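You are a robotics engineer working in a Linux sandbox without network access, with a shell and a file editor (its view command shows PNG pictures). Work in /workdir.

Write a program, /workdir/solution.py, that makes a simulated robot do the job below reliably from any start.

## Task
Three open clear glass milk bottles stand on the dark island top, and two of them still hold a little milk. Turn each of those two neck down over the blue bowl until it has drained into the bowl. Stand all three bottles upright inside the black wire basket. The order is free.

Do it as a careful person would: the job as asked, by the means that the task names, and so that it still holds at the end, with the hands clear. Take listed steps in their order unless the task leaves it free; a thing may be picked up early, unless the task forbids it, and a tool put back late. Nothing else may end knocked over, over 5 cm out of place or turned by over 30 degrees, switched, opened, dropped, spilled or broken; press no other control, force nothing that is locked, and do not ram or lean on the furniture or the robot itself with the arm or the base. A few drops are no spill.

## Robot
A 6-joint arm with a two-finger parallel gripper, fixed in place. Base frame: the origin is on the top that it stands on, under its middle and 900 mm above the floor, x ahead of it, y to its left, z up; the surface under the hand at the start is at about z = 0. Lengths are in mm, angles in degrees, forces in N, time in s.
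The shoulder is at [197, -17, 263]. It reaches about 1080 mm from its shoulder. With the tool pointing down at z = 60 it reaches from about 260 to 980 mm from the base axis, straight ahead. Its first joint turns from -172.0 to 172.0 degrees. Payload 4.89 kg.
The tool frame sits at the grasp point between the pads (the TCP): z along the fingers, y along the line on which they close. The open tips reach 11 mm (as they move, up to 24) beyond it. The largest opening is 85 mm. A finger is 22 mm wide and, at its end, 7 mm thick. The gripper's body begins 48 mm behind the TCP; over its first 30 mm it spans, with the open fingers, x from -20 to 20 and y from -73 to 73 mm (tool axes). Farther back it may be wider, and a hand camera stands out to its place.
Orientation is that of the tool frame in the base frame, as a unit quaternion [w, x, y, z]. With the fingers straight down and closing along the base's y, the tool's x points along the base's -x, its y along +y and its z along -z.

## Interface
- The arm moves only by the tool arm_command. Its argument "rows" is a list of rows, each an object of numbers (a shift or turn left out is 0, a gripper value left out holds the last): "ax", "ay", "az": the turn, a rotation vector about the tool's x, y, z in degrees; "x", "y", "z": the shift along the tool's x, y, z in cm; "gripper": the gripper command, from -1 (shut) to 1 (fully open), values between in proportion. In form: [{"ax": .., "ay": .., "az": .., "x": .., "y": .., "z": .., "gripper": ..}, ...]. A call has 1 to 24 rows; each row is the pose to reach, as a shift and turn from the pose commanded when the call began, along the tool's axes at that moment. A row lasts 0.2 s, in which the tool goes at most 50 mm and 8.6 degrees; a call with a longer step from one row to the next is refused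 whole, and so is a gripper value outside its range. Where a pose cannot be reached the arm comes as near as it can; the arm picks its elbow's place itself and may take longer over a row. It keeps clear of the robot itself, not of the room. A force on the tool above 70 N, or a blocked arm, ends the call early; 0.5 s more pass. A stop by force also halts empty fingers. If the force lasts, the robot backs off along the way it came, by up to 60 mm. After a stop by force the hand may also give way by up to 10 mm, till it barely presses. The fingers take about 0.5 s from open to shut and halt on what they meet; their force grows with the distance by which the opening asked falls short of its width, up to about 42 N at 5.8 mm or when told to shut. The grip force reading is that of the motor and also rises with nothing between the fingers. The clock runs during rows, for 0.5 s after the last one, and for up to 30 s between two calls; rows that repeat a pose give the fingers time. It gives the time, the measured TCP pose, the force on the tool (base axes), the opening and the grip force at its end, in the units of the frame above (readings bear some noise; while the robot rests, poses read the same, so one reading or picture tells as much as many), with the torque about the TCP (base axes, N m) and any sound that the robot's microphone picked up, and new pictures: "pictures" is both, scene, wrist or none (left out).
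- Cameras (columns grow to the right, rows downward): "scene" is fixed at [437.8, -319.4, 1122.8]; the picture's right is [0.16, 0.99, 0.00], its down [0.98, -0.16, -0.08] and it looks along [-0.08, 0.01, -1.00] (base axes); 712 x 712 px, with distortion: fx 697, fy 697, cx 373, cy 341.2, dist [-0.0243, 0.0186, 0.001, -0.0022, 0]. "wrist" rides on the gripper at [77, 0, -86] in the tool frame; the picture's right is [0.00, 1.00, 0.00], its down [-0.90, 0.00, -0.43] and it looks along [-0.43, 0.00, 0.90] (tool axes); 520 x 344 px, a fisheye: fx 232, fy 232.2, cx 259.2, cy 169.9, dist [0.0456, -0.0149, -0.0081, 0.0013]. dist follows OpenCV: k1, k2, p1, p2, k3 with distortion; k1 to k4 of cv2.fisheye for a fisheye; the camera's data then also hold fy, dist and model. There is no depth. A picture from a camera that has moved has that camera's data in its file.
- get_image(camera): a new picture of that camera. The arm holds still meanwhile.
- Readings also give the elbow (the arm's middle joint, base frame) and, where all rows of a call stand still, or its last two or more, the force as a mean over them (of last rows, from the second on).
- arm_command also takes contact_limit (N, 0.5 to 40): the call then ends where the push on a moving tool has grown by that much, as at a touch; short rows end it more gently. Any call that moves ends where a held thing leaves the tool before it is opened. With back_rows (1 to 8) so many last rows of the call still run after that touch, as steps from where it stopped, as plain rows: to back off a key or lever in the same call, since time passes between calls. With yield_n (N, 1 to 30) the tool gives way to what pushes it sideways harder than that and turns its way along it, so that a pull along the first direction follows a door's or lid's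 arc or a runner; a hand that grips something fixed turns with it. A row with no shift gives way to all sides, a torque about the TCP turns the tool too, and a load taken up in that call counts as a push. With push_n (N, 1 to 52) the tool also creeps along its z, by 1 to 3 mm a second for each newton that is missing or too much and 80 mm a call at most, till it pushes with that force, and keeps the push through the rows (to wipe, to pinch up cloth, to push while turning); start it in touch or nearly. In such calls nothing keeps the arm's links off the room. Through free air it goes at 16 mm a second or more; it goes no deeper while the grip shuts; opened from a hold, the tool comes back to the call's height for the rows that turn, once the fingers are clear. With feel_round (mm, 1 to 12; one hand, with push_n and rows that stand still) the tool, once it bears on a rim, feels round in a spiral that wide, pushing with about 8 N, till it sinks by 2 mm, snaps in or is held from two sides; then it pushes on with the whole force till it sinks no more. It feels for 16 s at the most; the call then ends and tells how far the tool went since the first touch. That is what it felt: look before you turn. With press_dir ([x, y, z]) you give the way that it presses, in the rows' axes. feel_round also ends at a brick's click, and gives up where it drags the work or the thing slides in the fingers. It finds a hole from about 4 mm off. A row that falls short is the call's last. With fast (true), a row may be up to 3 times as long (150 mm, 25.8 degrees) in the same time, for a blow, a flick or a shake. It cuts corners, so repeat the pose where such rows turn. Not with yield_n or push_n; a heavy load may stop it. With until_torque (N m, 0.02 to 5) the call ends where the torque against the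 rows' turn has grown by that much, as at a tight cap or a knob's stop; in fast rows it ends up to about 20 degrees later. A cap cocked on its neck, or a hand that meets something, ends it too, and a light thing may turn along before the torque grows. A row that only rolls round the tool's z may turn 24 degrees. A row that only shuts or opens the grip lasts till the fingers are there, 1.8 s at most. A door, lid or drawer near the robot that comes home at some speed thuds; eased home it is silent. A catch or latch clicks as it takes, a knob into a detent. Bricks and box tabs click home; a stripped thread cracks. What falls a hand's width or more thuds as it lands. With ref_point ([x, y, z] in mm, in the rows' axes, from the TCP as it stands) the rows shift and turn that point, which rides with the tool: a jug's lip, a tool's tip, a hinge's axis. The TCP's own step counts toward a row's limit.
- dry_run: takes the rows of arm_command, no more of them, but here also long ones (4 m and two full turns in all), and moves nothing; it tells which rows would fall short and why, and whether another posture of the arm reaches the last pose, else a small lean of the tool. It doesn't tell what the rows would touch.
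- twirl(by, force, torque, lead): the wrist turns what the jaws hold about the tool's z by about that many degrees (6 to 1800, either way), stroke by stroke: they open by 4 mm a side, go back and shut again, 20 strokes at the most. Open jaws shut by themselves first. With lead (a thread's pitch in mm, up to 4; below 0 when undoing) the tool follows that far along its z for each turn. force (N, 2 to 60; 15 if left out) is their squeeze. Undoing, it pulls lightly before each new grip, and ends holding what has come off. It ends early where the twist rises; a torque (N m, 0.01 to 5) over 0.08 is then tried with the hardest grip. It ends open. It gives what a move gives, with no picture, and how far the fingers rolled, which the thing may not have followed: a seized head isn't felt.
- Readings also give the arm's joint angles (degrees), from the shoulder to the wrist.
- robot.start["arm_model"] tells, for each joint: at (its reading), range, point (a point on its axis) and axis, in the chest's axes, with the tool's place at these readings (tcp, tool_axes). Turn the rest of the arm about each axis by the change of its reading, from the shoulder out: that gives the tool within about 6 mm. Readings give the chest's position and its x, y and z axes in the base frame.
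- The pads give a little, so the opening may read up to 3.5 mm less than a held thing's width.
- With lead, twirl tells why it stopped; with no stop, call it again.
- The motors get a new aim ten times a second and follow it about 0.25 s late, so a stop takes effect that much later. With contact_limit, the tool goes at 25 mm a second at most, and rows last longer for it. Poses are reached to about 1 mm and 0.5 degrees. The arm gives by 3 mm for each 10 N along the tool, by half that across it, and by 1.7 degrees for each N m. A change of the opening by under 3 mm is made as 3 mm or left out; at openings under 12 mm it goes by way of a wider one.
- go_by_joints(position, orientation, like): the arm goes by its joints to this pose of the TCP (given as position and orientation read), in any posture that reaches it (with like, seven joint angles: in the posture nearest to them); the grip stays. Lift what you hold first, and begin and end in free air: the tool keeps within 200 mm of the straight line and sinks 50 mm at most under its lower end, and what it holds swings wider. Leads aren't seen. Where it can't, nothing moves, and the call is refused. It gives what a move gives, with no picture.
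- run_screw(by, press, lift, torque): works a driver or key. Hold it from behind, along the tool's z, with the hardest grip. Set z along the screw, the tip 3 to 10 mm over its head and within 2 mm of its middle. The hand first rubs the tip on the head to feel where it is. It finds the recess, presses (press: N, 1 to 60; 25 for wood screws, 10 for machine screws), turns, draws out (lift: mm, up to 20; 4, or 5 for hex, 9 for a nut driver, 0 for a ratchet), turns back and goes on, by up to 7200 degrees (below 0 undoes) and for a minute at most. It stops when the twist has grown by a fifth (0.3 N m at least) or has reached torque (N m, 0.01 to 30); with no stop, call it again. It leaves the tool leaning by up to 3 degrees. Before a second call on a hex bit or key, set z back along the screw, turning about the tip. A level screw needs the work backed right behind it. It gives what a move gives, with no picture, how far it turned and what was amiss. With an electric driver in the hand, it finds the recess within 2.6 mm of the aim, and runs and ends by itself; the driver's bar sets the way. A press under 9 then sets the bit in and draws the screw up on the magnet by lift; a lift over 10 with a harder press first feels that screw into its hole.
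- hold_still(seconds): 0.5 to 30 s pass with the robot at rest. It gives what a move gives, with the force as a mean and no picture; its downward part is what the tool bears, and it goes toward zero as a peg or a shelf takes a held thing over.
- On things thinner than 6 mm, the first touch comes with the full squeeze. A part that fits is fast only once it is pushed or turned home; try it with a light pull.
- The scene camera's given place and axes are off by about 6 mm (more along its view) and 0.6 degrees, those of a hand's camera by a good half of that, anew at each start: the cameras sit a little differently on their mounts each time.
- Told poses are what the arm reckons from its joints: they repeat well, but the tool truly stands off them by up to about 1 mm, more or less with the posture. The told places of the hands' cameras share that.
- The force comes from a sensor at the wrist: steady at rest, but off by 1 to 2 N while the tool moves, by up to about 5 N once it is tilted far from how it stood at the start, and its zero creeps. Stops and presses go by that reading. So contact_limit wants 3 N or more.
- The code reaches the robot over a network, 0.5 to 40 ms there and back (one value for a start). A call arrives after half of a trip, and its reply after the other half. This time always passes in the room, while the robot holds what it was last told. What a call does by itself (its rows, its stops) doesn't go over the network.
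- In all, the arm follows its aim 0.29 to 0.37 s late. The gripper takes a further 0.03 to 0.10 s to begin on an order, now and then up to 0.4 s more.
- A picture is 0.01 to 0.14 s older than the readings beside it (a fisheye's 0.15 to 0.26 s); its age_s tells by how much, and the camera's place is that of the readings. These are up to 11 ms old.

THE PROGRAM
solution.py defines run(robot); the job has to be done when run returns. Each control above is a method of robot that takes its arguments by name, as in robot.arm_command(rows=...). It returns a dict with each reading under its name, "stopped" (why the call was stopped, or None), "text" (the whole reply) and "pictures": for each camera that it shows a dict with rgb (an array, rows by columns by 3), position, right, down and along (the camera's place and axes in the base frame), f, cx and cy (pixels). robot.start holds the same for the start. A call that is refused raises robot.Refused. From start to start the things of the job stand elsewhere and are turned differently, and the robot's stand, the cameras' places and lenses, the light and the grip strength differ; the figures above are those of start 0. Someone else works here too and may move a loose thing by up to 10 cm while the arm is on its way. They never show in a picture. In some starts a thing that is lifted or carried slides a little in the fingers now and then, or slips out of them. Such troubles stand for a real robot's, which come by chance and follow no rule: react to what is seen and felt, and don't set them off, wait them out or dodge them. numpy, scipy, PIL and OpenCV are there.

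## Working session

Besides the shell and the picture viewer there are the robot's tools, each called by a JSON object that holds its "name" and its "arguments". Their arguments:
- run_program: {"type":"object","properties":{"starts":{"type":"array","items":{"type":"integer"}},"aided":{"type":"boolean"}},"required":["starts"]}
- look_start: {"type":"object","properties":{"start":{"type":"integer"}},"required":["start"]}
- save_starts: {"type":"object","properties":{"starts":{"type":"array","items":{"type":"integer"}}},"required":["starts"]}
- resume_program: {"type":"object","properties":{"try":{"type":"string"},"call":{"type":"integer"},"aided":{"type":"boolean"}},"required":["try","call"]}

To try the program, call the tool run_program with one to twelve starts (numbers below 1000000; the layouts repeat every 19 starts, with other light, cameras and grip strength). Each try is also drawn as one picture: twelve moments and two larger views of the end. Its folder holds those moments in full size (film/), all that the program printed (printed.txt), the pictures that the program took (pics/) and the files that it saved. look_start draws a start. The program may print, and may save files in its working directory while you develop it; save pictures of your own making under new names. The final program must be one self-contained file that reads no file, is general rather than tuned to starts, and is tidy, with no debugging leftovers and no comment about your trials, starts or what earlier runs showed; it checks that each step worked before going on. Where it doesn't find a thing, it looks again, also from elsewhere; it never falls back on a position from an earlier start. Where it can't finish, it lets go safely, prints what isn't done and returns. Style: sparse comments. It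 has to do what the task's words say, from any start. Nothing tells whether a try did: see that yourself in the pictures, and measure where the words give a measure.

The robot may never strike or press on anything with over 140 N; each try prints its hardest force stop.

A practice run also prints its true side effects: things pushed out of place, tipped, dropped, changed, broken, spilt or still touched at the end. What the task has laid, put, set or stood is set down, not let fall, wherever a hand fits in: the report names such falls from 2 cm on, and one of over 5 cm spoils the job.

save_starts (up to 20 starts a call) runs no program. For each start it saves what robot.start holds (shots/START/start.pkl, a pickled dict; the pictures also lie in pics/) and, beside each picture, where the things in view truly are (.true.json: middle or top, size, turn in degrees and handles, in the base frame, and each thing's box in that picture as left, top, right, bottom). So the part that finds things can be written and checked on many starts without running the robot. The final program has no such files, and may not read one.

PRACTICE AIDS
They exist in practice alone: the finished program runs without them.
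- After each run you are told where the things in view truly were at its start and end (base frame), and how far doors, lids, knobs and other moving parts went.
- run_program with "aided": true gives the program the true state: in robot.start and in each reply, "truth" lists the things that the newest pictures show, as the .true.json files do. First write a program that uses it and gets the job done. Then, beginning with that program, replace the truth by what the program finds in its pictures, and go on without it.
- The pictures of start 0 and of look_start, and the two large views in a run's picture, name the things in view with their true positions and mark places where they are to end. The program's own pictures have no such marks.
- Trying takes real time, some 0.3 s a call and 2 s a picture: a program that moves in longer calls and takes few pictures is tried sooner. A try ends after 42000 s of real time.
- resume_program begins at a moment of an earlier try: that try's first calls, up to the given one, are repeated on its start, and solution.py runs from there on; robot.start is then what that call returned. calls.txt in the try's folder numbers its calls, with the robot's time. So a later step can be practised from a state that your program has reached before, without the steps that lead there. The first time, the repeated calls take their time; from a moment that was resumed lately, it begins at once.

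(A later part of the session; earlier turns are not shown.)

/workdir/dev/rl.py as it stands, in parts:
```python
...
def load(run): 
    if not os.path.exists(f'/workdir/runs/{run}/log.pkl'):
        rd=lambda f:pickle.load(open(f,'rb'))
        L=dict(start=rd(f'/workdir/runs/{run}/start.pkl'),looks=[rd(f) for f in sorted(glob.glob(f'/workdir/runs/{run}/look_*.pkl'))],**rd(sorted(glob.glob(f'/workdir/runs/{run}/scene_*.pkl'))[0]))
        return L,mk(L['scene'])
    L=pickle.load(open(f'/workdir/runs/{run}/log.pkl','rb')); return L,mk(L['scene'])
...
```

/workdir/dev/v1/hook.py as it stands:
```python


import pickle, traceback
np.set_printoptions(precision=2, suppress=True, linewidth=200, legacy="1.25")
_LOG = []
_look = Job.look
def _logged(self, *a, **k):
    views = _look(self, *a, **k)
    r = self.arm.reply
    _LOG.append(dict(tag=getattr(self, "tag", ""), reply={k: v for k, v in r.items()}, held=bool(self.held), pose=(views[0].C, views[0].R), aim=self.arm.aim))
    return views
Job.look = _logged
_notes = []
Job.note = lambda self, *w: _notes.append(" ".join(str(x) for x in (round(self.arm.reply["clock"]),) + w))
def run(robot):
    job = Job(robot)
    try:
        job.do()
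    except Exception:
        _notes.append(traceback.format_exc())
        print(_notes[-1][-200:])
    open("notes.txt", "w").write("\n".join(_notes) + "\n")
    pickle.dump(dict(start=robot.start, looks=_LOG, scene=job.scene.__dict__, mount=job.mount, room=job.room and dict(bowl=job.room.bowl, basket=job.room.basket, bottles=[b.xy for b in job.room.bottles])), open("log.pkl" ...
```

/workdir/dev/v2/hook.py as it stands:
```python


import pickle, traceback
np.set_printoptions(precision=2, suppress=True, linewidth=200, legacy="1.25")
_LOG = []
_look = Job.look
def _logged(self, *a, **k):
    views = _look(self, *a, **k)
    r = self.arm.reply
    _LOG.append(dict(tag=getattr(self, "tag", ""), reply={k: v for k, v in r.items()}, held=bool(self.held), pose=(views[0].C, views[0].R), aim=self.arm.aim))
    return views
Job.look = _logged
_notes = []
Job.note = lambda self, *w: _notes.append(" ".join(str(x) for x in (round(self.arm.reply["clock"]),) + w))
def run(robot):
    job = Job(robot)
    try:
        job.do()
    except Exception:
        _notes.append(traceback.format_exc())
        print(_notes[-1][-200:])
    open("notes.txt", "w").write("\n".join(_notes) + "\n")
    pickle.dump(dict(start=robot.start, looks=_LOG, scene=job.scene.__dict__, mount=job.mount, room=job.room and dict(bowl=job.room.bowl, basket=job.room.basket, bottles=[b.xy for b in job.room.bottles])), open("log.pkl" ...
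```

```bash
cd /workdir; cat runs/022_start67/calls.txt | cut -c1-220 | sed -n 1,230p
```

```text
1 5.2 s arm_command
2 6.1 s arm_command
3 9.9 s arm_command
4 10.8 s arm_command
5 15.8 s arm_command
6 16.6 s arm_command
7 20.3 s arm_command
8 21.1 s arm_command
9 26.6 s arm_command
10 27.4 s arm_command
11 31.4 s arm_command
12 35.1 s arm_command
13 36.0 s arm_command
14 39.6 s arm_command
15 43.1 s arm_command
16 43.9 s arm_command
17 47.1 s arm_command
18 48.0 s arm_command
19 52.8 s arm_command
20 53.7 s arm_command
21 57.1 s arm_command
22 60.4 s arm_command
23 61.3 s arm_command
24 66.8 s arm_command
25 67.7 s arm_command
26 70.5 s arm_command
27 71.3 s arm_command
28 100.9 s arm_command
29 103.0 s arm_command
30 103.9 s arm_command
31 106.3 s arm_command
32 109.4 s arm_command
33 110.3 s arm_command
34 112.8 s arm_command
35 115.7 s arm_command
36 116.6 s arm_command
37 119.2 s arm_command
38 120.0 s arm_command
39 122.6 s arm_command
40 123.5 s arm_command
41 125.4 s arm_command
42 131.2 s arm_command
43 132.0 s arm_command
44 139.9 s arm_command
45 140.8 s arm_command
46 148.8 s arm_command
47 151.9 s arm_command
48 153.7 s arm_command
49 155.3 s arm_command
50 157.2 s arm_command
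51 174.1 s arm_command
52 176.2 s arm_command
53 177.0 s arm_command
54 179.5 s arm_command
55 183.4 s arm_command
56 187.3 s arm_command
57 188.2 s arm_command
58 190.2 s arm_command
59 193.2 s arm_command
60 194.1 s arm_command
61 196.4 s arm_command
62 197.3 s arm_command
63 199.7 s arm_command
64 200.6 s arm_command
65 202.2 s arm_command
66 211.4 s arm_command
67 215.5 s arm_command
68 216.3 s arm_command
69 221.1 s arm_command
70 222.0 s arm_command
71 226.4 s arm_command
72 230.2 s arm_command
73 234.1 s arm_command
74 238.0 s arm_command
75 241.7 s arm_command
76 246.6 s arm_command
77 251.2 s arm_command
78 252.1 s arm_command
79 255.6 s arm_command
80 260.9 s arm_command
81 265.9 s arm_command
82 269.0 s arm_command
83 270.1 s arm_command
84 273.1 s arm_command
85 275.0 s arm_command
86 279.1 s arm_command
87 281.1 s arm_command
88 282.0 s arm_command
89 284.5 s arm_command
90 287.6 s arm_command
91 288.4 s arm_command
92 291.1 s arm_command
93 294.0 s arm_command
94 294.8 s arm_command
95 297.5 s arm_command
96 298.3 s arm_command
97 300.9 s arm_command
98 301.8 s arm_command
99 303.6 s arm_command
100 308.9 s arm_command
101 309.7 s arm_command
102 317.6 s arm_command
103 318.5 s arm_command
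104 326.6 s arm_command
105 329.6 s arm_command
106 331.4 s arm_command
107 333.1 s arm_command
108 334.9 s arm_command
109 344.6 s arm_command
110 346.6 s arm_command
111 347.5 s arm_command
112 349.9 s arm_command
113 353.7 s arm_command
114 357.6 s arm_command
115 358.5 s arm_command
116 360.5 s arm_command
117 363.4 s arm_command
118 364.2 s arm_command
119 366.5 s arm_command
120 367.4 s arm_command
121 369.6 s arm_command
122 370.5 s arm_command
123 371.9 s arm_command
124 381.5 s arm_command
125 384.6 s arm_command
126 388.7 s arm_command
127 389.6 s arm_command
128 394.3 s arm_command
129 395.2 s arm_command
130 399.5 s arm_command
131 403.4 s arm_command
132 407.2 s arm_command
133 411.1 s arm_command
134 414.8 s arm_command
135 419.7 s arm_command
136 424.4 s arm_command
137 425.2 s arm_command
138 429.4 s arm_command
139 432.5 s arm_command
140 437.8 s arm_command
141 442.8 s arm_command
142 445.3 s arm_command
143 446.3 s arm_command
144 449.4 s arm_command
145 451.3 s arm_command
146 455.6 s arm_command
147 457.7 s arm_command
148 458.5 s arm_command
149 460.0 s arm_command
150 461.9 s arm_command
151 466.1 s arm_command
152 466.9 s arm_command
153 470.9 s arm_command
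154 471.7 s arm_command
155 475.7 s arm_command
156 476.6 s arm_command
157 480.8 s arm_command
158 481.6 s arm_command
159 483.5 s arm_command
160 488.9 s arm_command
161 491.0 s arm_command
162 492.7 s arm_command
163 495.7 s arm_command
164 497.7 s arm_command
165 499.2 s arm_command
166 500.7 s arm_command
167 502.6 s arm_command
168 504.4 s arm_command
169 506.5 s arm_command
170 507.3 s arm_command
171 509.8 s arm_command
172 512.8 s arm_command
173 513.7 s arm_command
174 516.3 s arm_command
175 518.2 s arm_command
176 519.5 s arm_command
177 521.1 s arm_command
178 522.9 s arm_command
179 525.0 s arm_command
180 525.9 s arm_command
181 527.5 s arm_command
182 529.3 s arm_command
183 533.5 s arm_command
184 534.4 s arm_command
185 538.3 s arm_command
186 539.2 s arm_command
187 543.3 s arm_command
188 544.1 s arm_command
189 548.3 s arm_command
190 549.2 s arm_command
191 550.7 s arm_command
192 551.6 s arm_command
193 552.9 s arm_command
194 557.2 s arm_command
195 558.1 s arm_command
196 562.5 s arm_command
197 563.4 s arm_command
198 568.8 s arm_command
199 569.6 s arm_command
200 573.7 s arm_command
201 574.6 s arm_command
202 580.5 s arm_command
203 581.3 s arm_command
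204 585.6 s arm_command
205 589.3 s arm_command
206 590.2 s arm_command
207 594.2 s arm_command
208 597.7 s arm_command
209 598.6 s arm_command
210 602.4 s arm_command
211 603.3 s arm_command
212 608.7 s arm_command
213 609.6 s arm_command
214 613.4 s arm_command
215 616.7 s arm_command
216 617.6 s arm_command
217 623.7 s arm_command
218 624.6 s arm_command
219 628.0 s arm_command
220 628.8 s arm_command
221 650.6 s arm_command
222 651.5 s arm_command
223 655.7 s arm_command
224 659.0 s arm_command
225 659.8 s arm_command
226 664.5 s arm_command
227 668.1 s arm_command
228 669.0 s arm_command
229 672.8 s arm_command
230 673.6 s arm_command
```

View /workdir/runs/022_start67/film.png

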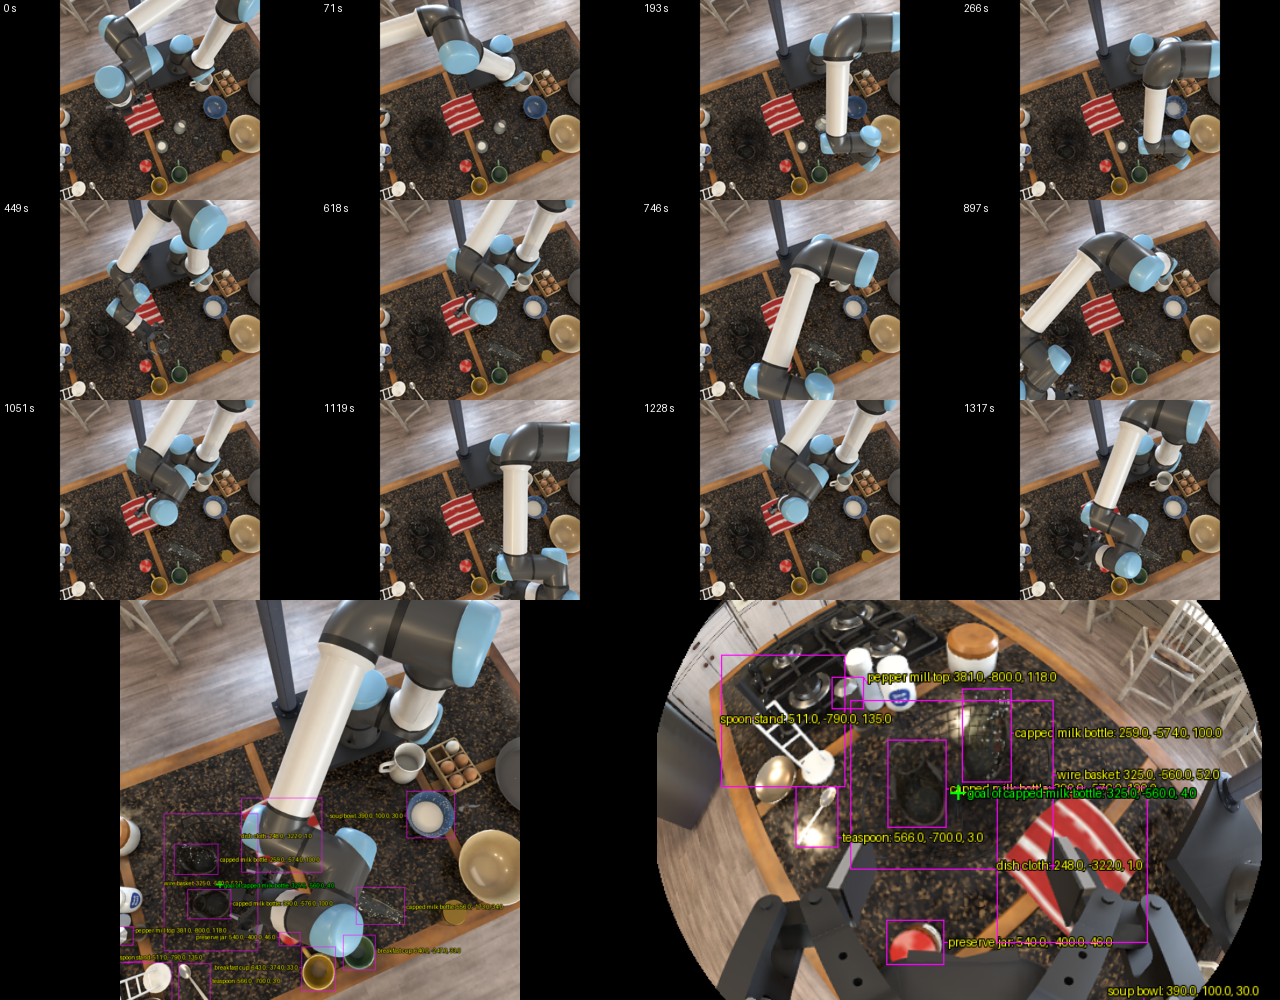

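```bash
cd /workdir; ls runs/022_start67/pics | grep png | tr '\n' ' ' | cut -c1-2500; echo; cat > dev/strip.py <<'E'
import sys, glob, json
from PIL import Image, ImageDraw
d=sys.argv[1]; lo,hi=int(sys.argv[2]),int(sys.argv[3]); cam=sys.argv[4] if len(sys.argv)>4 else 'wrist'
fs=[f for f in sorted(glob.glob(f'{d}/pics/*_{cam}.png')) if lo<=int(f.split('/')[-1][:3])<=hi]
ims=[Image.open(f) for f in fs]; w,h=ims[0].size; n=3 if cam=='wrist' else 2
W=Image.new('RGB',(n*w,h*((len(ims)+n-1)//n)))
for i,(f,im) in enumerate(zip(fs,ims)):
    W.paste(im,((i%n)*w,(i//n)*h)); j=json.load(open(f[:-3]+'json'))
    ImageDraw.Draw(W).text(((i%n)*w+4,(i//n)*h+4),f.split('/')[-1]+' '+str([round(x) for x in j['position']]),fill=(255,255,0))
W.save('dev/a.png')
E
python3 dev/strip.py runs/022_start67 143 196; cat runs/022_start67/pics/148_wrist.json
```

```text
000_scene.png 000_wrist.png 003_scene.png 003_wrist.png 005_scene.png 005_wrist.png 007_wrist.png 010_wrist.png 013_wrist.png 017_wrist.png 021_wrist.png 023_wrist.png 026_wrist.png 030_scene.png 030_wrist.png 033_wrist.png 035_scene.png 035_wrist.png 039_wrist.png 043_wrist.png 047_wrist.png 050_wrist.png 052_wrist.png 053_scene.png 053_wrist.png 055_wrist.png 059_wrist.png 070_wrist.png 075_wrist.png 079_wrist.png 081_wrist.png 083_wrist.png 084_scene.png 084_wrist.png 088_scene.png 088_wrist.png 090_scene.png 090_wrist.png 100_scene.png 100_wrist.png 112_wrist.png 115_wrist.png 118_wrist.png 121_wrist.png 123_wrist.png 124_scene.png 124_wrist.png 126_wrist.png 128_wrist.png 138_wrist.png 142_wrist.png 146_wrist.png 148_wrist.png 150_wrist.png 151_scene.png 151_wrist.png 155_scene.png 155_wrist.png 157_scene.png 157_wrist.png 166_scene.png 166_wrist.png 178_wrist.png 182_wrist.png 184_wrist.png 187_wrist.png 189_wrist.png 202_wrist.png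 205_wrist.png 212_wrist.png 217_wrist.png 219_wrist.png 221_wrist.png 223_wrist.png 229_scene.png 229_wrist.png 231_scene.png 231_wrist.png 233_wrist.png 235_wrist.png 237_wrist.png 240_wrist.png 244_wrist.png 246_wrist.png 248_wrist.png 251_scene.png 251_wrist.png 253_wrist.png 255_scene.png 255_wrist.png 257_wrist.png 260_wrist.png 264_wrist.png 266_wrist.png 268_wrist.png 271_wrist.png 277_scene.png 277_wrist.png 279_scene.png 279_wrist.png 281_wrist.png 283_wrist.png 285_wrist.png 288_wrist.png 291_wrist.png 294_wrist.png 296_wrist.png 299_scene.png 299_wrist.png 301_wrist.png 303_scene.png 303_wrist.png 305_wrist.png 307_wrist.png 311_wrist.png 313_wrist.png 315_wrist.png 317_wrist.png 323_scene.png 323_wrist.png 325_scene.png 325_wrist.png 327_wrist.png 329_wrist.png 331_wrist.png 334_wrist.png 337_wrist.png 339_wrist.png 342_wrist.png 345_scene.png 345_wrist.png 347_wrist.png 349_scene.png 349_wrist.png 351_wrist.png 353_wrist.png 356_wrist.png 359_wrist.png 361_wrist.png 363_wrist.png 369_scene.png 369_wrist.png 371_scene.png 371_wrist.png 373_wrist.png 375_wrist.png 377_wrist.png 380_wrist.png 383_wrist.png 385_wrist.png 387_wrist.png 391_scene.png 391_wrist.png 393_wrist.png 395_scene.png 395_wrist.png 397_wrist.png 400_wrist.png 403_wrist.png 407_wrist.png 410_wrist.png 412_wrist.png 414_wrist.png 416_wrist.png 422_scene.png 422_wrist.png 424_scene.png 424_wrist.png 426_wrist.png 428_wrist.png 430_wrist.png 433_wrist.png 436_wrist.png 438_wrist.png 440_wrist.png 443_scene.png 443_wrist.png 445_wrist.png 447_scen

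{"position": [438.3, -305.2, 374.6], "right": [0.5022, -0.8648, 0.0001], "down": [-0.6747, -0.392, -0.6254], "along": [0.5409, 0.314, -0.7803], "f": 232.0, "cx": 259.2, "cy": 169.9, "fy": 232.2, "dist": [0.0456, -0.0149, -0.0081, 0.0013], "model": "fisheye", "age_s": 0.23}
```

View /workdir/dev/a.png

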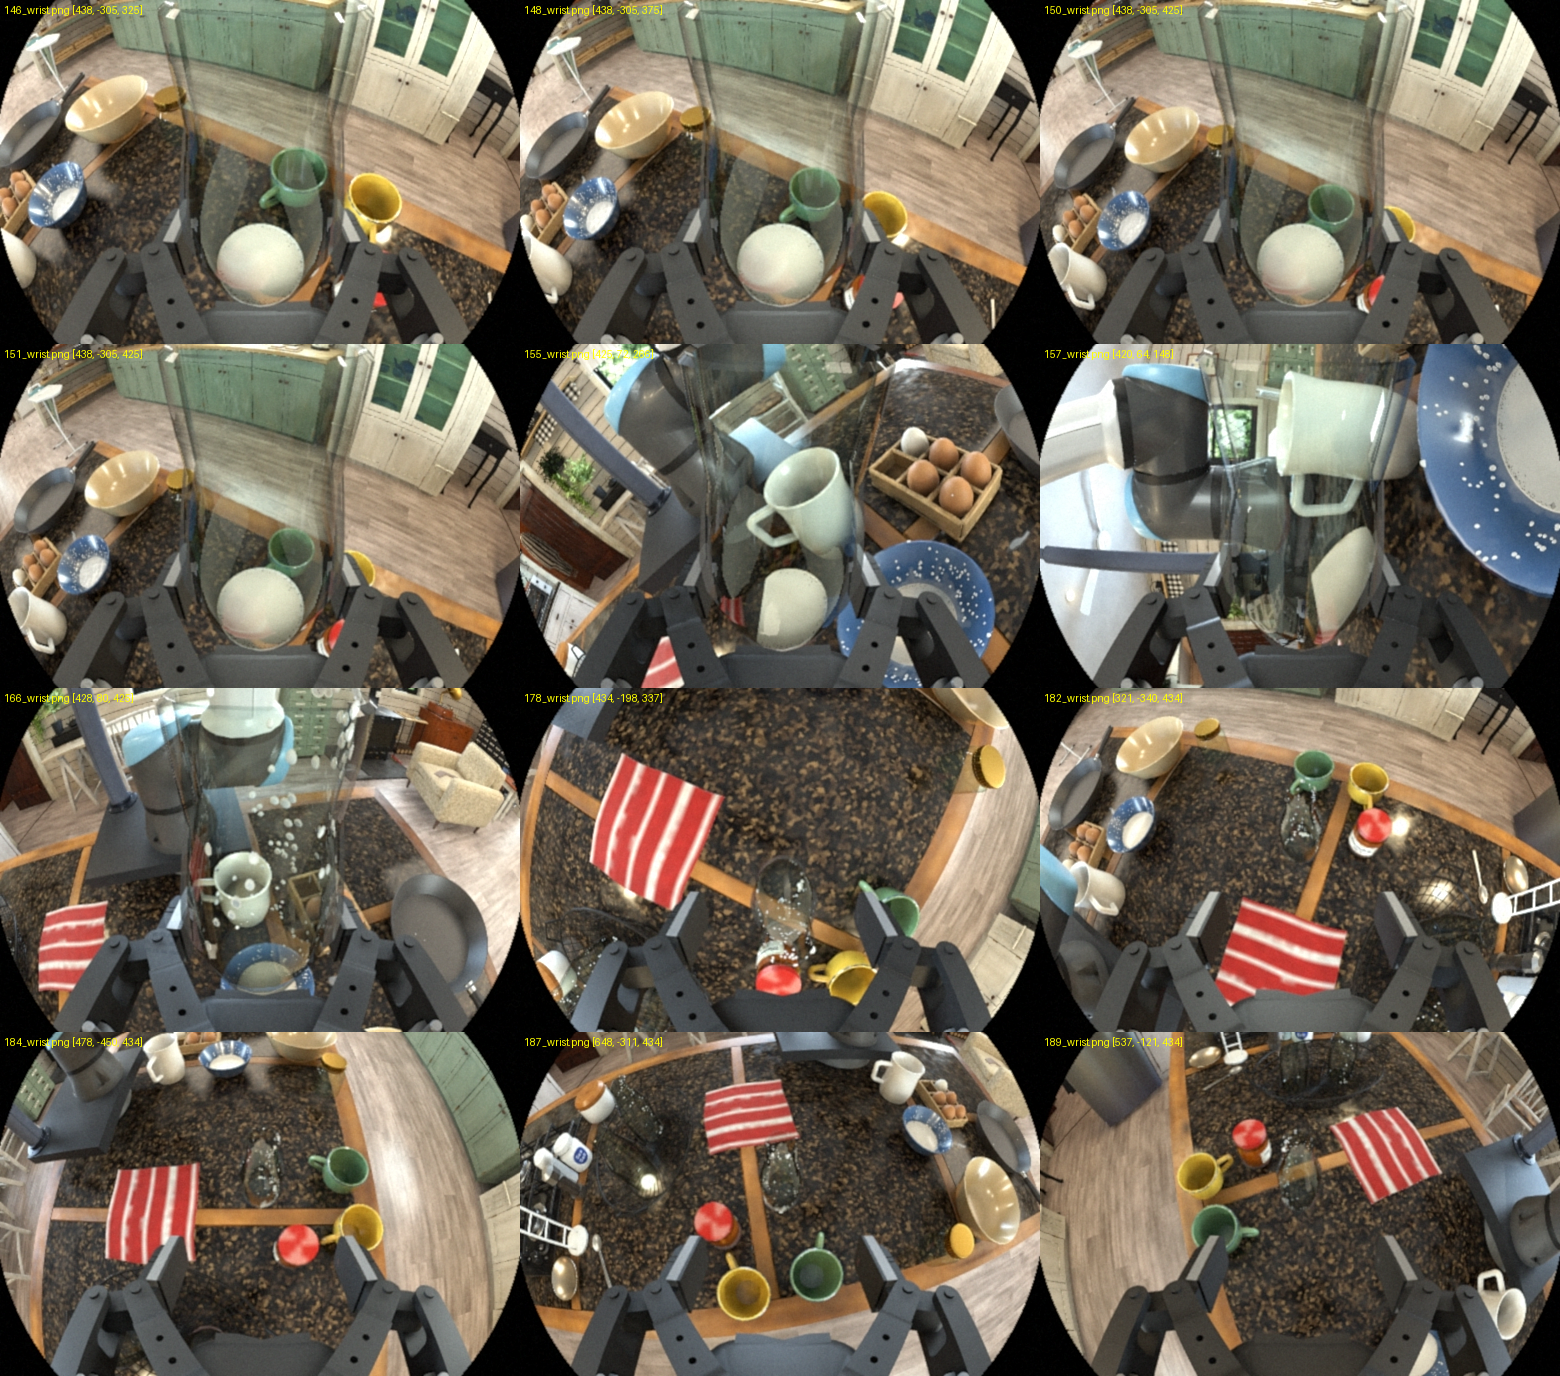

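```bash
cd /workdir; python3 dev/strip.py runs/022_start67 197 232; python3 - <<'E'
import json,glob
for f in sorted(glob.glob('/workdir/runs/022_start67/pics/*_wrist.json')):
    n=int(f.split('/')[-1][:3])
    if 160<n<232:
        j=json.load(open(f)); print(n,j['position'],j['along'])
E
```

```text
166 [428.1, 79.5, 424.6] [-0.608, 0.1456, -0.7805]
178 [433.6, -198.1, 337.4] [0.0887, -0.1583, -0.9834]
182 [320.6, -340.0, 433.9] [0.3107, 0.1188, -0.943]
184 [478.5, -450.4, 434.2] [0.0035, 0.3295, -0.9441]
187 [647.5, -310.6, 434.5] [-0.3339, 0.0624, -0.9405]
189 [537.4, -121.0, 433.9] [-0.1136, -0.3169, -0.9417]
202 [436.7, -195.3, 336.8] [0.0845, -0.1635, -0.9829]
205 [455.7, -233.3, 288.3] [0.0894, -0.1547, -0.984]
212 [434.8, -194.1, 338.2] [0.0839, -0.1547, -0.9844]
217 [319.0, -334.2, 434.6] [0.3129, 0.1113, -0.9433]
219 [480.8, -445.8, 434.3] [-0.0019, 0.3312, -0.9436]
221 [647.0, -306.7, 434.9] [-0.3302, 0.0621, -0.9418]
223 [538.1, -117.4, 433.2] [-0.1174, -0.3145, -0.942]
229 [189.9, 324.8, 448.6] [0.0009, 0.0001, -1.0]
231 [406.5, 514.2, 448.0] [-0.0012, -0.0023, -1.0]
```

View /workdir/dev/a.png

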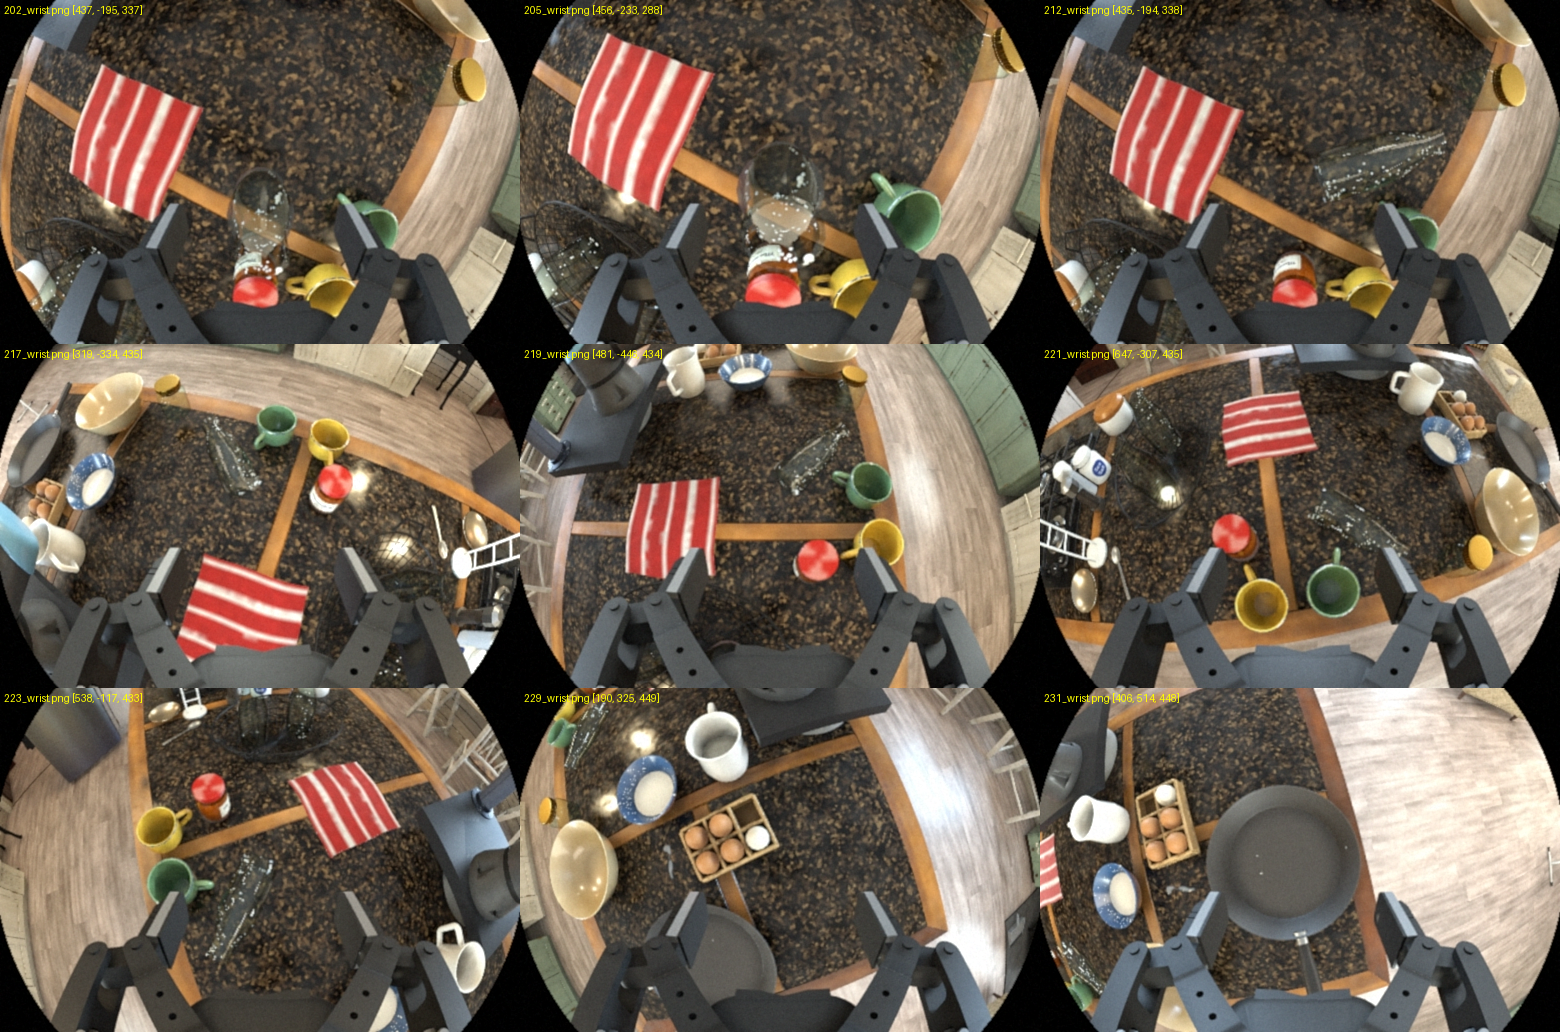

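```bash
cd /workdir; cp solution.py dev/v8_solution.py; mkdir -p dev/v8 && cp dev/p?_*.py dev/v8/; cat dev/build.sh; cat dev/hook.py; cat runs/022_start70/calls.txt | awk '{printf "%s:%s ", $1, $2}'; echo; ls runs/022_start70/pics | grep png | tr '\n' ' '; grep -il "left the tool" runs/*/printed.txt
```

```text
cd /workdir/dev; cat p[0-9]_*.py $1 > ../solution.py


import pickle, traceback, sys
np.set_printoptions(precision=2, suppress=True, linewidth=200, legacy="1.25")
_N, _J = [0], []
_look = Job.look
def _ref(self):
    return (self.scene.rgb.clip(0, 255).astype(np.uint8), self.scene.mask > 0)
def _logged(self, *a, tag=None, **k):
    views = _look(self, *a, **k)
    f = sys._getframe(1)
    tag = tag or (f.f_code.co_name if f.f_code.co_name != "look_at" else f.f_back.f_code.co_name)
    room = self.room and dict(bowl=self.room.bowl, basket=self.room.basket, bottles=[(b.xy, b.milk, b is self.held) for b in self.room.bottles])
    pickle.dump(dict(tag=tag, reply=dict(self.arm.reply), held={NECK: "neck", BODY: "body"}.get(self.grip), pose=(views[0].C, views[0].R), room=room,
                     ref=None if len(views) < 2 else _ref(self)), open(f"look_{_N[0]:03}.pkl", "wb"))
    _N[0] += 1
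    return views
Job.look = _logged
def note(*w):
    open("notes.txt", "a").write(" ".join(str(round(float(x), 3) if isinstance(x, (float, np.floating)) else x) for x in (_N[0] - 1, round(_J[0].arm.reply["clock"])) + w) + "\n")
def _true(name, xy):
    ts = [t for t in _J[0].arm.reply.get("truth", []) if name in t["name"] and "centre" in t]
    return min(ts, key=lambda t: np.linalg.norm(np.array(t["centre"][:2]) - xy[:2]), default=None)
_near, _basket, _moved, _find, _findb, _findr = bottle_near, check_basket, moved_to, find_bottles, find_basket, find_round
def bottle_near(view, xy):
    got, score, milk = _near(view, xy); t = _true("bottle", xy)
    note({"bottle_stays": "hover"}.get(sys._getframe(1).f_code.co_name, "grasp"), "shift", got - xy, score, milk, t and ("err", got - t["centre"][:2], t["tilt"]))
    return got, score, milk
def find_bottles(views, xy, count):
    found = _find(views, xy, count)
    note("found", len(views), [(round(float(b.score), 2), b.xy, "M" * b.milk) for b in found[:5]])
    return found
def find_basket(views):
    got = _findb(views)
    note("basket found", *got)
    return got
def find_round(views, xy, kind):
    got = _findr(views, xy, kind)
    if len(views) > 8: note("bowl found", *got)
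    return got
def check_basket(views, pose):
    here = climb(lambda c: basket_score(views, c), pose, [(3, 1.5)])[1]
    note("basket", here, max(score for now, score in basket_fits(views, square(pose, 310, 3), 5) if np.linalg.norm((now - pose)[:2]) > 8) / here)
    if len(views) > 1:
        note("verify", [(round(s, 3), p - b.xy, holds_milk(views, p)) for b in _J[0].room.bottles for p, s in [climb(lambda c: bottle_score(views, c), b.xy, [(12, 1.5)])]])
    return _basket(views, pose)
def moved_to(views, xy, kind, least):
    got = _moved(views, xy, kind, least)
    if kind is BOWL and _J[0].grip is BODY and _J[0].arm.R[2, 1] ** 2 > 0.05:
        note("aslant", *[a[0] for a in _rs(views, xy[None], kind, 6)], _findr(views, square(xy, 120, 8), kind))
    if got is not xy:
        t = _true("soup" if kind is BOWL else "bottle", got)
        note("moved", "bowl" if kind is BOWL else "milk", xy, got, t and t["centre"])
    return got
for _name in ("survey", "pick", "search", "drain", "set_aside", "stand_in_basket", "verify", "clear_hand"):
    def _wrap(f, name):
        def g(self, *a):
            note(">", name, *((a[0].xy, a[0].milk) if a else ()), *("NB"[x is BODY] for x in a[1:]))
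            try:
                return f(self, *a)
            except Trouble as t:
                note("TROUBLE", name, t); raise
            finally:
                if name == "survey": pickle.dump(dict(scene=self.scene.__dict__, mount=self.mount), open(f"scene_{_N[0]:03}.pkl", "wb"))
        return g
    setattr(Job, _name, _wrap(getattr(Job, _name), _name))
_lower, _slide, _lift = Job.lower, slide, Job.lift
_HIGH, _seen = globals().get("_HIGH"), set()
def _lowered(self, z, step=5):
    f = sys._getframe(1); caller = f.f_code.co_name
    if _HIGH and caller == "pick" and (id(f.f_locals["bottle"]), z) not in _seen:
        _seen.add((id(f.f_locals["bottle"]), z))
        up = np.random.default_rng(int(abs(self.arm.p[0]) * 10)).choice(_HIGH[z < 150]); note("HIGH", up); z += up
    got = _lower(self, z, step)
    if got: note("touch", caller, self.arm.p[2] - (self.grip.z if self.grip else z), self.arm.width, self.arm.reply["ft_force"], self.arm.reply["stopped"][:17])
    return got
def slide(views, grip, foot):
    got = _slide(views, grip, foot); t = _true("bottle", foot)
    note("slide", got, _J[0].arm.width, t and ("true", round(float(foot[2] + 95 - t["centre"][2]), 1), t["tilt"]))
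    return got
def _lifted(self):
    try: return _lift(self)
    except Slipped:
        note("SLIPPED", self.arm.p, self.arm.reply["text"][:400].replace("\n", " ")); raise
Job.lower, Job.lift = _lowered, _lifted
_rs = round_score
def round_score(views, xy, kind, width):
    got = _rs(views, xy, kind, width)
    if sys._getframe(1).f_code.co_name == "pour": note("preflow", got[0][0], got[1][0])
    return got
def run(robot):
    global _HIGH
    if min(abs(robot.start['position'][1] - y) for y in (384.7, -407, -271.1)) > 3: _HIGH = None
    job = Job(robot); _J.append(job)
    pickle.dump(robot.start, open("start.pkl", "wb"))
    try:
        job.do()
        import resource; note("end", resource.getrusage(resource.RUSAGE_SELF).ru_maxrss // 1024, "MB")
    except Exception:
        note(traceback.format_exc())
        print(traceback.format_exc()[-300:])
1:5.6 2:6.5 3:10.3 4:11.1 5:16.1 6:17.0 7:20.6 8:21.4 9:26.8 10:27.7 11:31.7 12:35.4 13:36.2 14:39.8 15:43.3 16:44.2 17:47.4 18:48.2 19:53.0 20:53.9 21:57.3 22:60.5 23:61.4 24:67.0 25:67.8 26:70.6 27:71.5 28:100.4 29:102.4 30:103.3 31:105.8 32:108.8 33:109.7 34:112.2 35:114.2 36:115.0 37:115.9 38:117.2 39:118.8 40:123.4 41:124.2 42:128.6 43:129.4 44:134.7 45:135.6 46:139.7 47:140.6 48:146.4 49:147.2 50:151.5 51:155.2 52:156.1 53:160.2 54:163.6 55:164.5 56:168.3 57:169.2 58:174.7 59:175.5 60:179.5 61:182.7 62:183.6 63:189.9 64:190.7 65:194.2 66:195.1 67:219.0 68:221.1 69:221.9 70:224.4 71:227.4 72:228.3 73:230.8 74:233.7 75:234.5 76:237.0 77:237.9 78:240.3 79:241.2 80:242.9 81:248.7 82:249.6 83:257.6 84:258.4 85:266.6 86:269.3 87:270.6 88:272.2 89:274.1 90:289.3 91:291.4 92:292.2 93:294.7 94:298.6 95:302.4 96:303.3 97:305.4 98:308.2 99:309.1 100:311.4 101:312.3 102:314.7 103:315.6 104:317.1 105:328.8 106:333.0 107:333.9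 108:339.1 109:339.9 110:345.2 111:350.0 112:354.7 113:358.0 114:361.6 115:366.7 116:371.6 117:372.4 118:377.9 119:383.2 120:388.3 121:391.2 122:392.3 123:395.4 124:397.2 125:400.1 126:402.2 127:403.1 128:405.5 129:408.5 130:409.4 131:411.9 132:414.8 133:415.7 134:418.3 135:419.1 136:421.8 137:422.7 138:428.8 139:433.9 140:435.2 141:436.6 142:438.5 143:440.3 144:442.4 145:443.2 146:445.7 147:448.7 148:449.6 149:452.1 150:454.0 151:455.2 152:456.9 153:458.7 154:460.8 155:461.6 156:464.2 157:467.3 158:468.2 159:470.7 160:473.6 161:474.4 162:477.1 163:478.0 164:480.6 165:481.5 166:483.3 167:488.4 168:489.2 169:497.4 170:498.3 171:506.4 172:509.6 173:510.9 174:512.5 175:514.4 176:524.2 177:526.2 178:527.1 179:529.6 180:533.4 181:537.3 182:538.2 183:540.2 184:543.0 185:543.9 186:546.2 187:547.0 188:549.3 189:550.2 190:551.6 191:562.2 192:566.2 193:570.5 194:571.4 195:576.5 196:577.4 197:582.6 198:587.5 199:592.1 200:595.4 201:599.1 202:604.1 203:609.0 204:609.9 205:614.8 206:618.8 207:624.1 208:629.2 209:632.2 210:633.2 211:636.3 212:638.2 213:642.7 214:644.8 215:645.7 216:648.0 217:651.1 218:651.9 219:654.4 220:657.3 221:658.2 222:660.7 223:661.5 224:664.1 225:665.0 226:666.7 227:671.5 228:672.4 229:680.2 230:681.1 231:689.0 232:692.1 233:693.4 234:695.0 235:696.9 236:701.9 237:706.5 238:707.4 239:712.9 240:717.6 241:718.4 242:722.1 243:723.0 
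000_scene.png 000_wrist.png 003_scene.png 003_wrist.png 005_scene.png 005_wrist.png 007_wrist.png 010_wrist.png 013_wrist.png 017_wrist.png 021_wrist.png 023_wrist.png 026_wrist.png 030_scene.png 030_wrist.png 033_wrist.png 035_scene.png 035_wrist.png 039_wrist.png 043_wrist.png 053_scene.png 053_wrist.png 055_scene.png 055_wrist.png 057_wrist.png 060_wrist.png 062_wrist.png 067_wrist.png 071_wrist.png 073_wrist.png 076_wrist.png 079_scene.png 079_wrist.png 081_wrist.png 084_scene.png 084_wrist.png 088_wrist.png 091_wrist.png 095_wrist.png 097_wrist.png 099_wrist.png 100_scene.png 100_wrist.png 102_wrist.png 105_wrist.png 115_wrist.png 119_wrist.png 123_wrist.png 125_wrist.png 127_wrist.png 128_scene.png 128_wrist.png 131_scene.png 131_wrist.png 133_scene.png 133_wrist.png 142_scene.png 142_wrist.png 153_wrist.png 156_wrist.png 160_wrist.png 162_wrist.png 164_wrist.png 173_wrist.png 176_wrist.png 183_wrist.png 187_wrist.png 190_wrist.png 192_wrist.png 194_wrist.png 195_scene.png 195_wrist.png 197_wrist.png 199_wrist.png 208_wrist.png 213_wrist.png 216_wrist.png 218_wrist.png 220_wrist.png 221_scene.png 221_wrist.png 225_scene.png 225_wrist.png 227_scene.png 227_wrist.png 236_scene.png 236_wrist.png 248_wrist.png 251_wrist.png 254_wrist.png 256_wrist.png 258_wrist.png 259_scene.png 259_wrist.png 261_wrist.png 263_wrist.png 272_wrist.png 275_wrist.png 277_wrist.png runs/022_start70/printed.txt
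```

View /workdir/runs/022_start70/film.png

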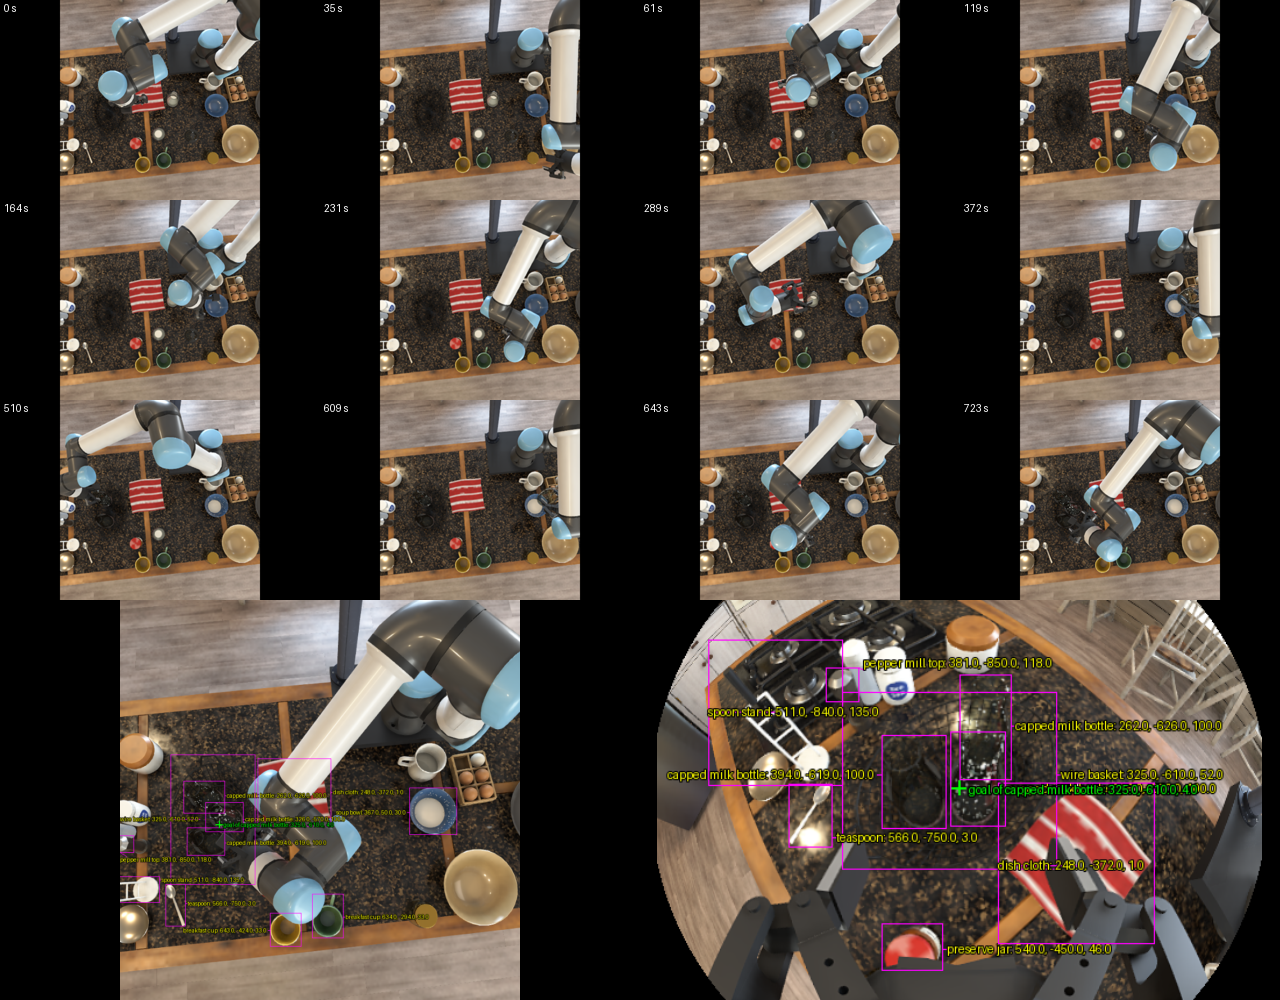

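```bash
cd /workdir; for f in runs/01[5-9]_start*/notes.txt runs/020_start*/notes.txt; do grep -B12 "SLIPPED\|slipped" $f | grep "> pick\|SLIPPED\|slipped" | sed "s|^|$(dirname $f | cut -d/ -f2) |" | cut -c1-330; done; echo; for f in runs/01[89]_start*/notes.txt runs/020_start*/notes.txt; do echo -n "$(dirname $f | cut -d/ -f2): "; grep " slide " $f | awk '{printf "%s/%s/%s  ", $4, $5, $7}'; echo; done
```

```text
018_start0 19 152 > pick [ 383. -193.] True B
018_start0 27 271 > pick [ 383. -193.] False N
018_start0 29 288 SLIPPED [ 386.7 -193.2  243.8] clock: 288.3 position: [386.7, -193.2, 243.8] orientation: [-0.114, 0.487, 0.864, 0.064] ft_force: [-0.1, 0.3, -0.6] moment: [-0.01, 0.01, 0.0] gripper_width: 0.0 finger_force: 33.2 joint angles: [-52.4, -3.8, 0.0, 121.8, 103.1, 88.3, 6.1] elbow: [47.9, 26.9, 687.0] joints allow a
020_start17 11 72 > pick [ 626.5 -175. ] False N
020_start17 16 121 > pick [ 626.8  -173.34] False N
020_start17 16 136 SLIPPED [ 628.8 -175.1  244.3] clock: 136.3 position: [628.8, -175.1, 244.3] orientation: [-0.122, 0.316, 0.94, 0.041] ft_force: [1.0, 0.7, -0.9] moment: [-0.05, 0.18, 0.03] gripper_width: 0.0 finger_force: 17.9 joint angles: [-30.8, 24.9, 0.0, 86.8, 96.9, 88.4, 6.2] elbow: [217.1, -85.0, 648.9] joints allow a
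020_start18 72 684 > pick [678.5 -11.5] False N
020_start18 77 725 > pick [677. -10.] False N
020_start18 79 740 SLIPPED [678.7  -9.7 258.8] clock: 739.6 position: [678.7, -9.7, 258.8] orientation: [-0.125, 0.246, 0.961, 0.033] ft_force: [-0.2, 0.1, 0.6] moment: [-0.01, -0.06, -0.01] gripper_width: 0.0 finger_force: 22.6 joint angles: [-14.9, 26.9, 0.0, 81.6, 94.0, 86.3, 13.4] elbow: [248.0, -42.9, 642.1] joints allow a 
020_start4 11 68 > pick [ 590.5 -180.5] False N
020_start4 16 116 > pick [ 590.5  -180.07] False N
020_start4 16 132 SLIPPED [ 592.3 -181.2  269.8] clock: 131.5 position: [592.3, -181.2, 269.8] orientation: [-0.118, 0.393, 0.91, 0.053] ft_force: [0.4, 0.2, -0.9] moment: [0.0, 0.09, 0.0] gripper_width: 0.0 finger_force: 36.0 joint angles: [-34.1, 19.0, 0.0, 91.3, 95.8, 86.6, 12.2] elbow: [178.9, -72.1, 665.2] joints allow a tu
020_start4 72 628 > pick [ 616.5 -180. ] True B
020_start4 81 731 > pick [ 614.  -193.5] False N
020_start4 83 748 SLIPPED [ 618.2 -193.9  248.3] clock: 747.9 position: [618.2, -193.9, 248.3] orientation: [-0.12, 0.397, 0.908, 0.054] ft_force: [-0.3, 0.4, -0.7] moment: [-0.05, 0.01, -0.02] gripper_width: 0.0 finger_force: 34.9 joint angles: [-33.8, 23.9, 0.0, 87.8, 97.0, 86.4, 13.0] elbow: [206.9, -89.9, 651.9] joints allow

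018_start0: 0.923/single/17,  2.5/single/49,  -2.269/single/8,  1.0/single/49,  -2.038/single/5,  
018_start1: 12.5/single/16,  2.154/single/17,  12.5/single/49,  -1.5/single/49,  21.115/single/3,  -1.038/single/-4,  -1.0/single/48,  13.962/single/3,  -2.769/single/16,  
018_start3: 17.654/single/6,  1.654/single/8,  1.0/single/49,  11.5/single/0,  -2.769/single/0,  -1.0/single/48,  7.077/single/-1,  
018_start51: 1.423/single/14,  0.5/single/49,  5.846/single/11,  1.0/single/49,  -2.038/single/-5,  
018_start56: 1.654/single/-4,  28.5/single/46,  39.0/single/48,  -1.0/single/49,  -0.308/single/6,  15.0/single/49,  -3.0/single/48,  0.423/single/14,  
018_start6: -1.538/single/14,  3.0/single/49,  0.192/single/0,  -1.5/single/47,  -1.769/single/11,  
018_start7: 12.0/single/-2,  2.654/single/-4,  25.5/single/42,  -1.0/single/49,  18.154/single/16,  -0.308/single/1,  0.5/single/49,  5.115/single/-3,  
018_start8: -1.538/single/-4,  -1.0/single/48,  2.154/single/6,  -1.0/single/49,  -2.038/single/7,  
019_start1: -0.308/43.9/-0.5,  0.923/43.9/-1.0,  0.0/70.1/1.3,  -0.808/42.7/-0.6,  -3.0/73.2/-0.3,  -0.538/43.7/-0.6,  
019_start12: 0.923/43.5/-0.3,  -1.0/72.8/0.8,  -2.769/42.4/0.2,  1.0/70.1/0.8,  -0.808/43.2/-0.2,  -1.308/43.2/-0.3,  
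019_start14: 0.423/40.9/0.4,  1.0/73.1/0.3,  -2.038/43.2/-0.1,  -0.308/40.9/0.3,  -2.769/40.9/0.7,  0.5/71.9/1.8,  -1.538/43.5/0.2,  
019_start16: -0.308/42.4/0.8,  -1.0/73.2/0.5,  -4.0/43.5/-0.4,  -2.0/70.5/0.2,  -2.269/43.1/0.4,  
019_start2: -0.308/43.1/-0.9,  0.5/69.7/1.1,  1.423/42.8/0.6,  35.0/72.5/31.1,  1.0/72.0/0.6,  -2.269/42.8/0.3,  
019_start4: -0.308/43.9/0.4,  -1.5/72.7/0.4,  0.692/43.6/1.0,  -0.808/43.9/0.1,  36.0/72.7/37.8,  -1.0/72.7/1.2,  1.0/71.6/0.0,  1.423/43.2/-0.0,  
019_start5: 1.654/43.6/0.8,  3.0/73.2/0.3,  -1.538/42.8/-0.2,  -1.538/42.4/-0.7,  -1.538/42.4/0.1,  -0.5/72.0/0.4,  -4.0/40.8/-1.2,  
019_start9: 2.654/44.1/1.5,  0.923/44.1/0.4,  -3.0/69.3/0.8,  1.654/40.9/0.1,  -2.0/71.0/-0.5,  -2.038/41.6/-0.4,  
020_start10: -0.077/43.6/0.2,  -0.808/43.6/0.2,  0.923/43.6/0.6,  -1.538/43.6/-0.1,  -1.0/68.0/0.3,  -2.769/44.0/0.5,  1.0/72.8/0.2,  -3.0/73.2/-0.8,  -1.769/42.8/0.2,  
020_start13: -2.538/43.9/-0.3,  -1.0/69.6/-0.1,  0.423/41.6/0.4,  -2.038/41.6/0.7,  -2.038/40.9/0.4,  0.5/71.0/0.3,  -2.269/43.2/-0.0,  
020_start15: 1.923/43.2/1.0,  -2.038/43.2/0.4,  1.0/73.2/0.5,  -0.308/44.0/0.3,  1.0/73.2/0.3,  -2.038/42.8/0.5,  
020_start16: -5.0/44.1/0.3,  -1.0/73.2/-0.5,  -0.308/44.1/0.1,  -1.0/70.5/0.9,  -2.269/43.1/-0.2,  -2.269/43.1/-0.4,  
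020_start17: 1.923/44.0/-0.6,  0.5/73.2/0.0,  -2.038/42.5/0.0,  -1.038/42.5/-0.3,  -2.769/42.5/-0.2,  26.0/72.8/23.7,  1.0/72.0/-0.2,  0.923/43.2/0.3,  
020_start18: 0.923/43.2/-0.6,  1.423/40.4/0.1,  -1.0/70.4/-0.3,  -1.538/40.8/-0.1,  -1.0/68.0/0.1,  13.731/40.8/23.9,  19.385/40.4/19.9,  -2.538/40.4/0.3,  
020_start4: 1.423/43.2/1.3,  -1.0/72.7/0.8,  -1.0/70.4/0.8,  -2.269/43.9/-0.6,  0.192/41.9/-0.4,  -1.0/70.0/0.3,  16.923/40.3/5.4,  0.423/40.9/-0.9,  
020_start9: 1.423/44.1/0.2,  2.654/44.1/1.1,  -3.0/69.3/0.5,  0.923/40.9/-0.6,  -2.0/71.0/-0.1,  -2.769/41.6/-0.7,  
```

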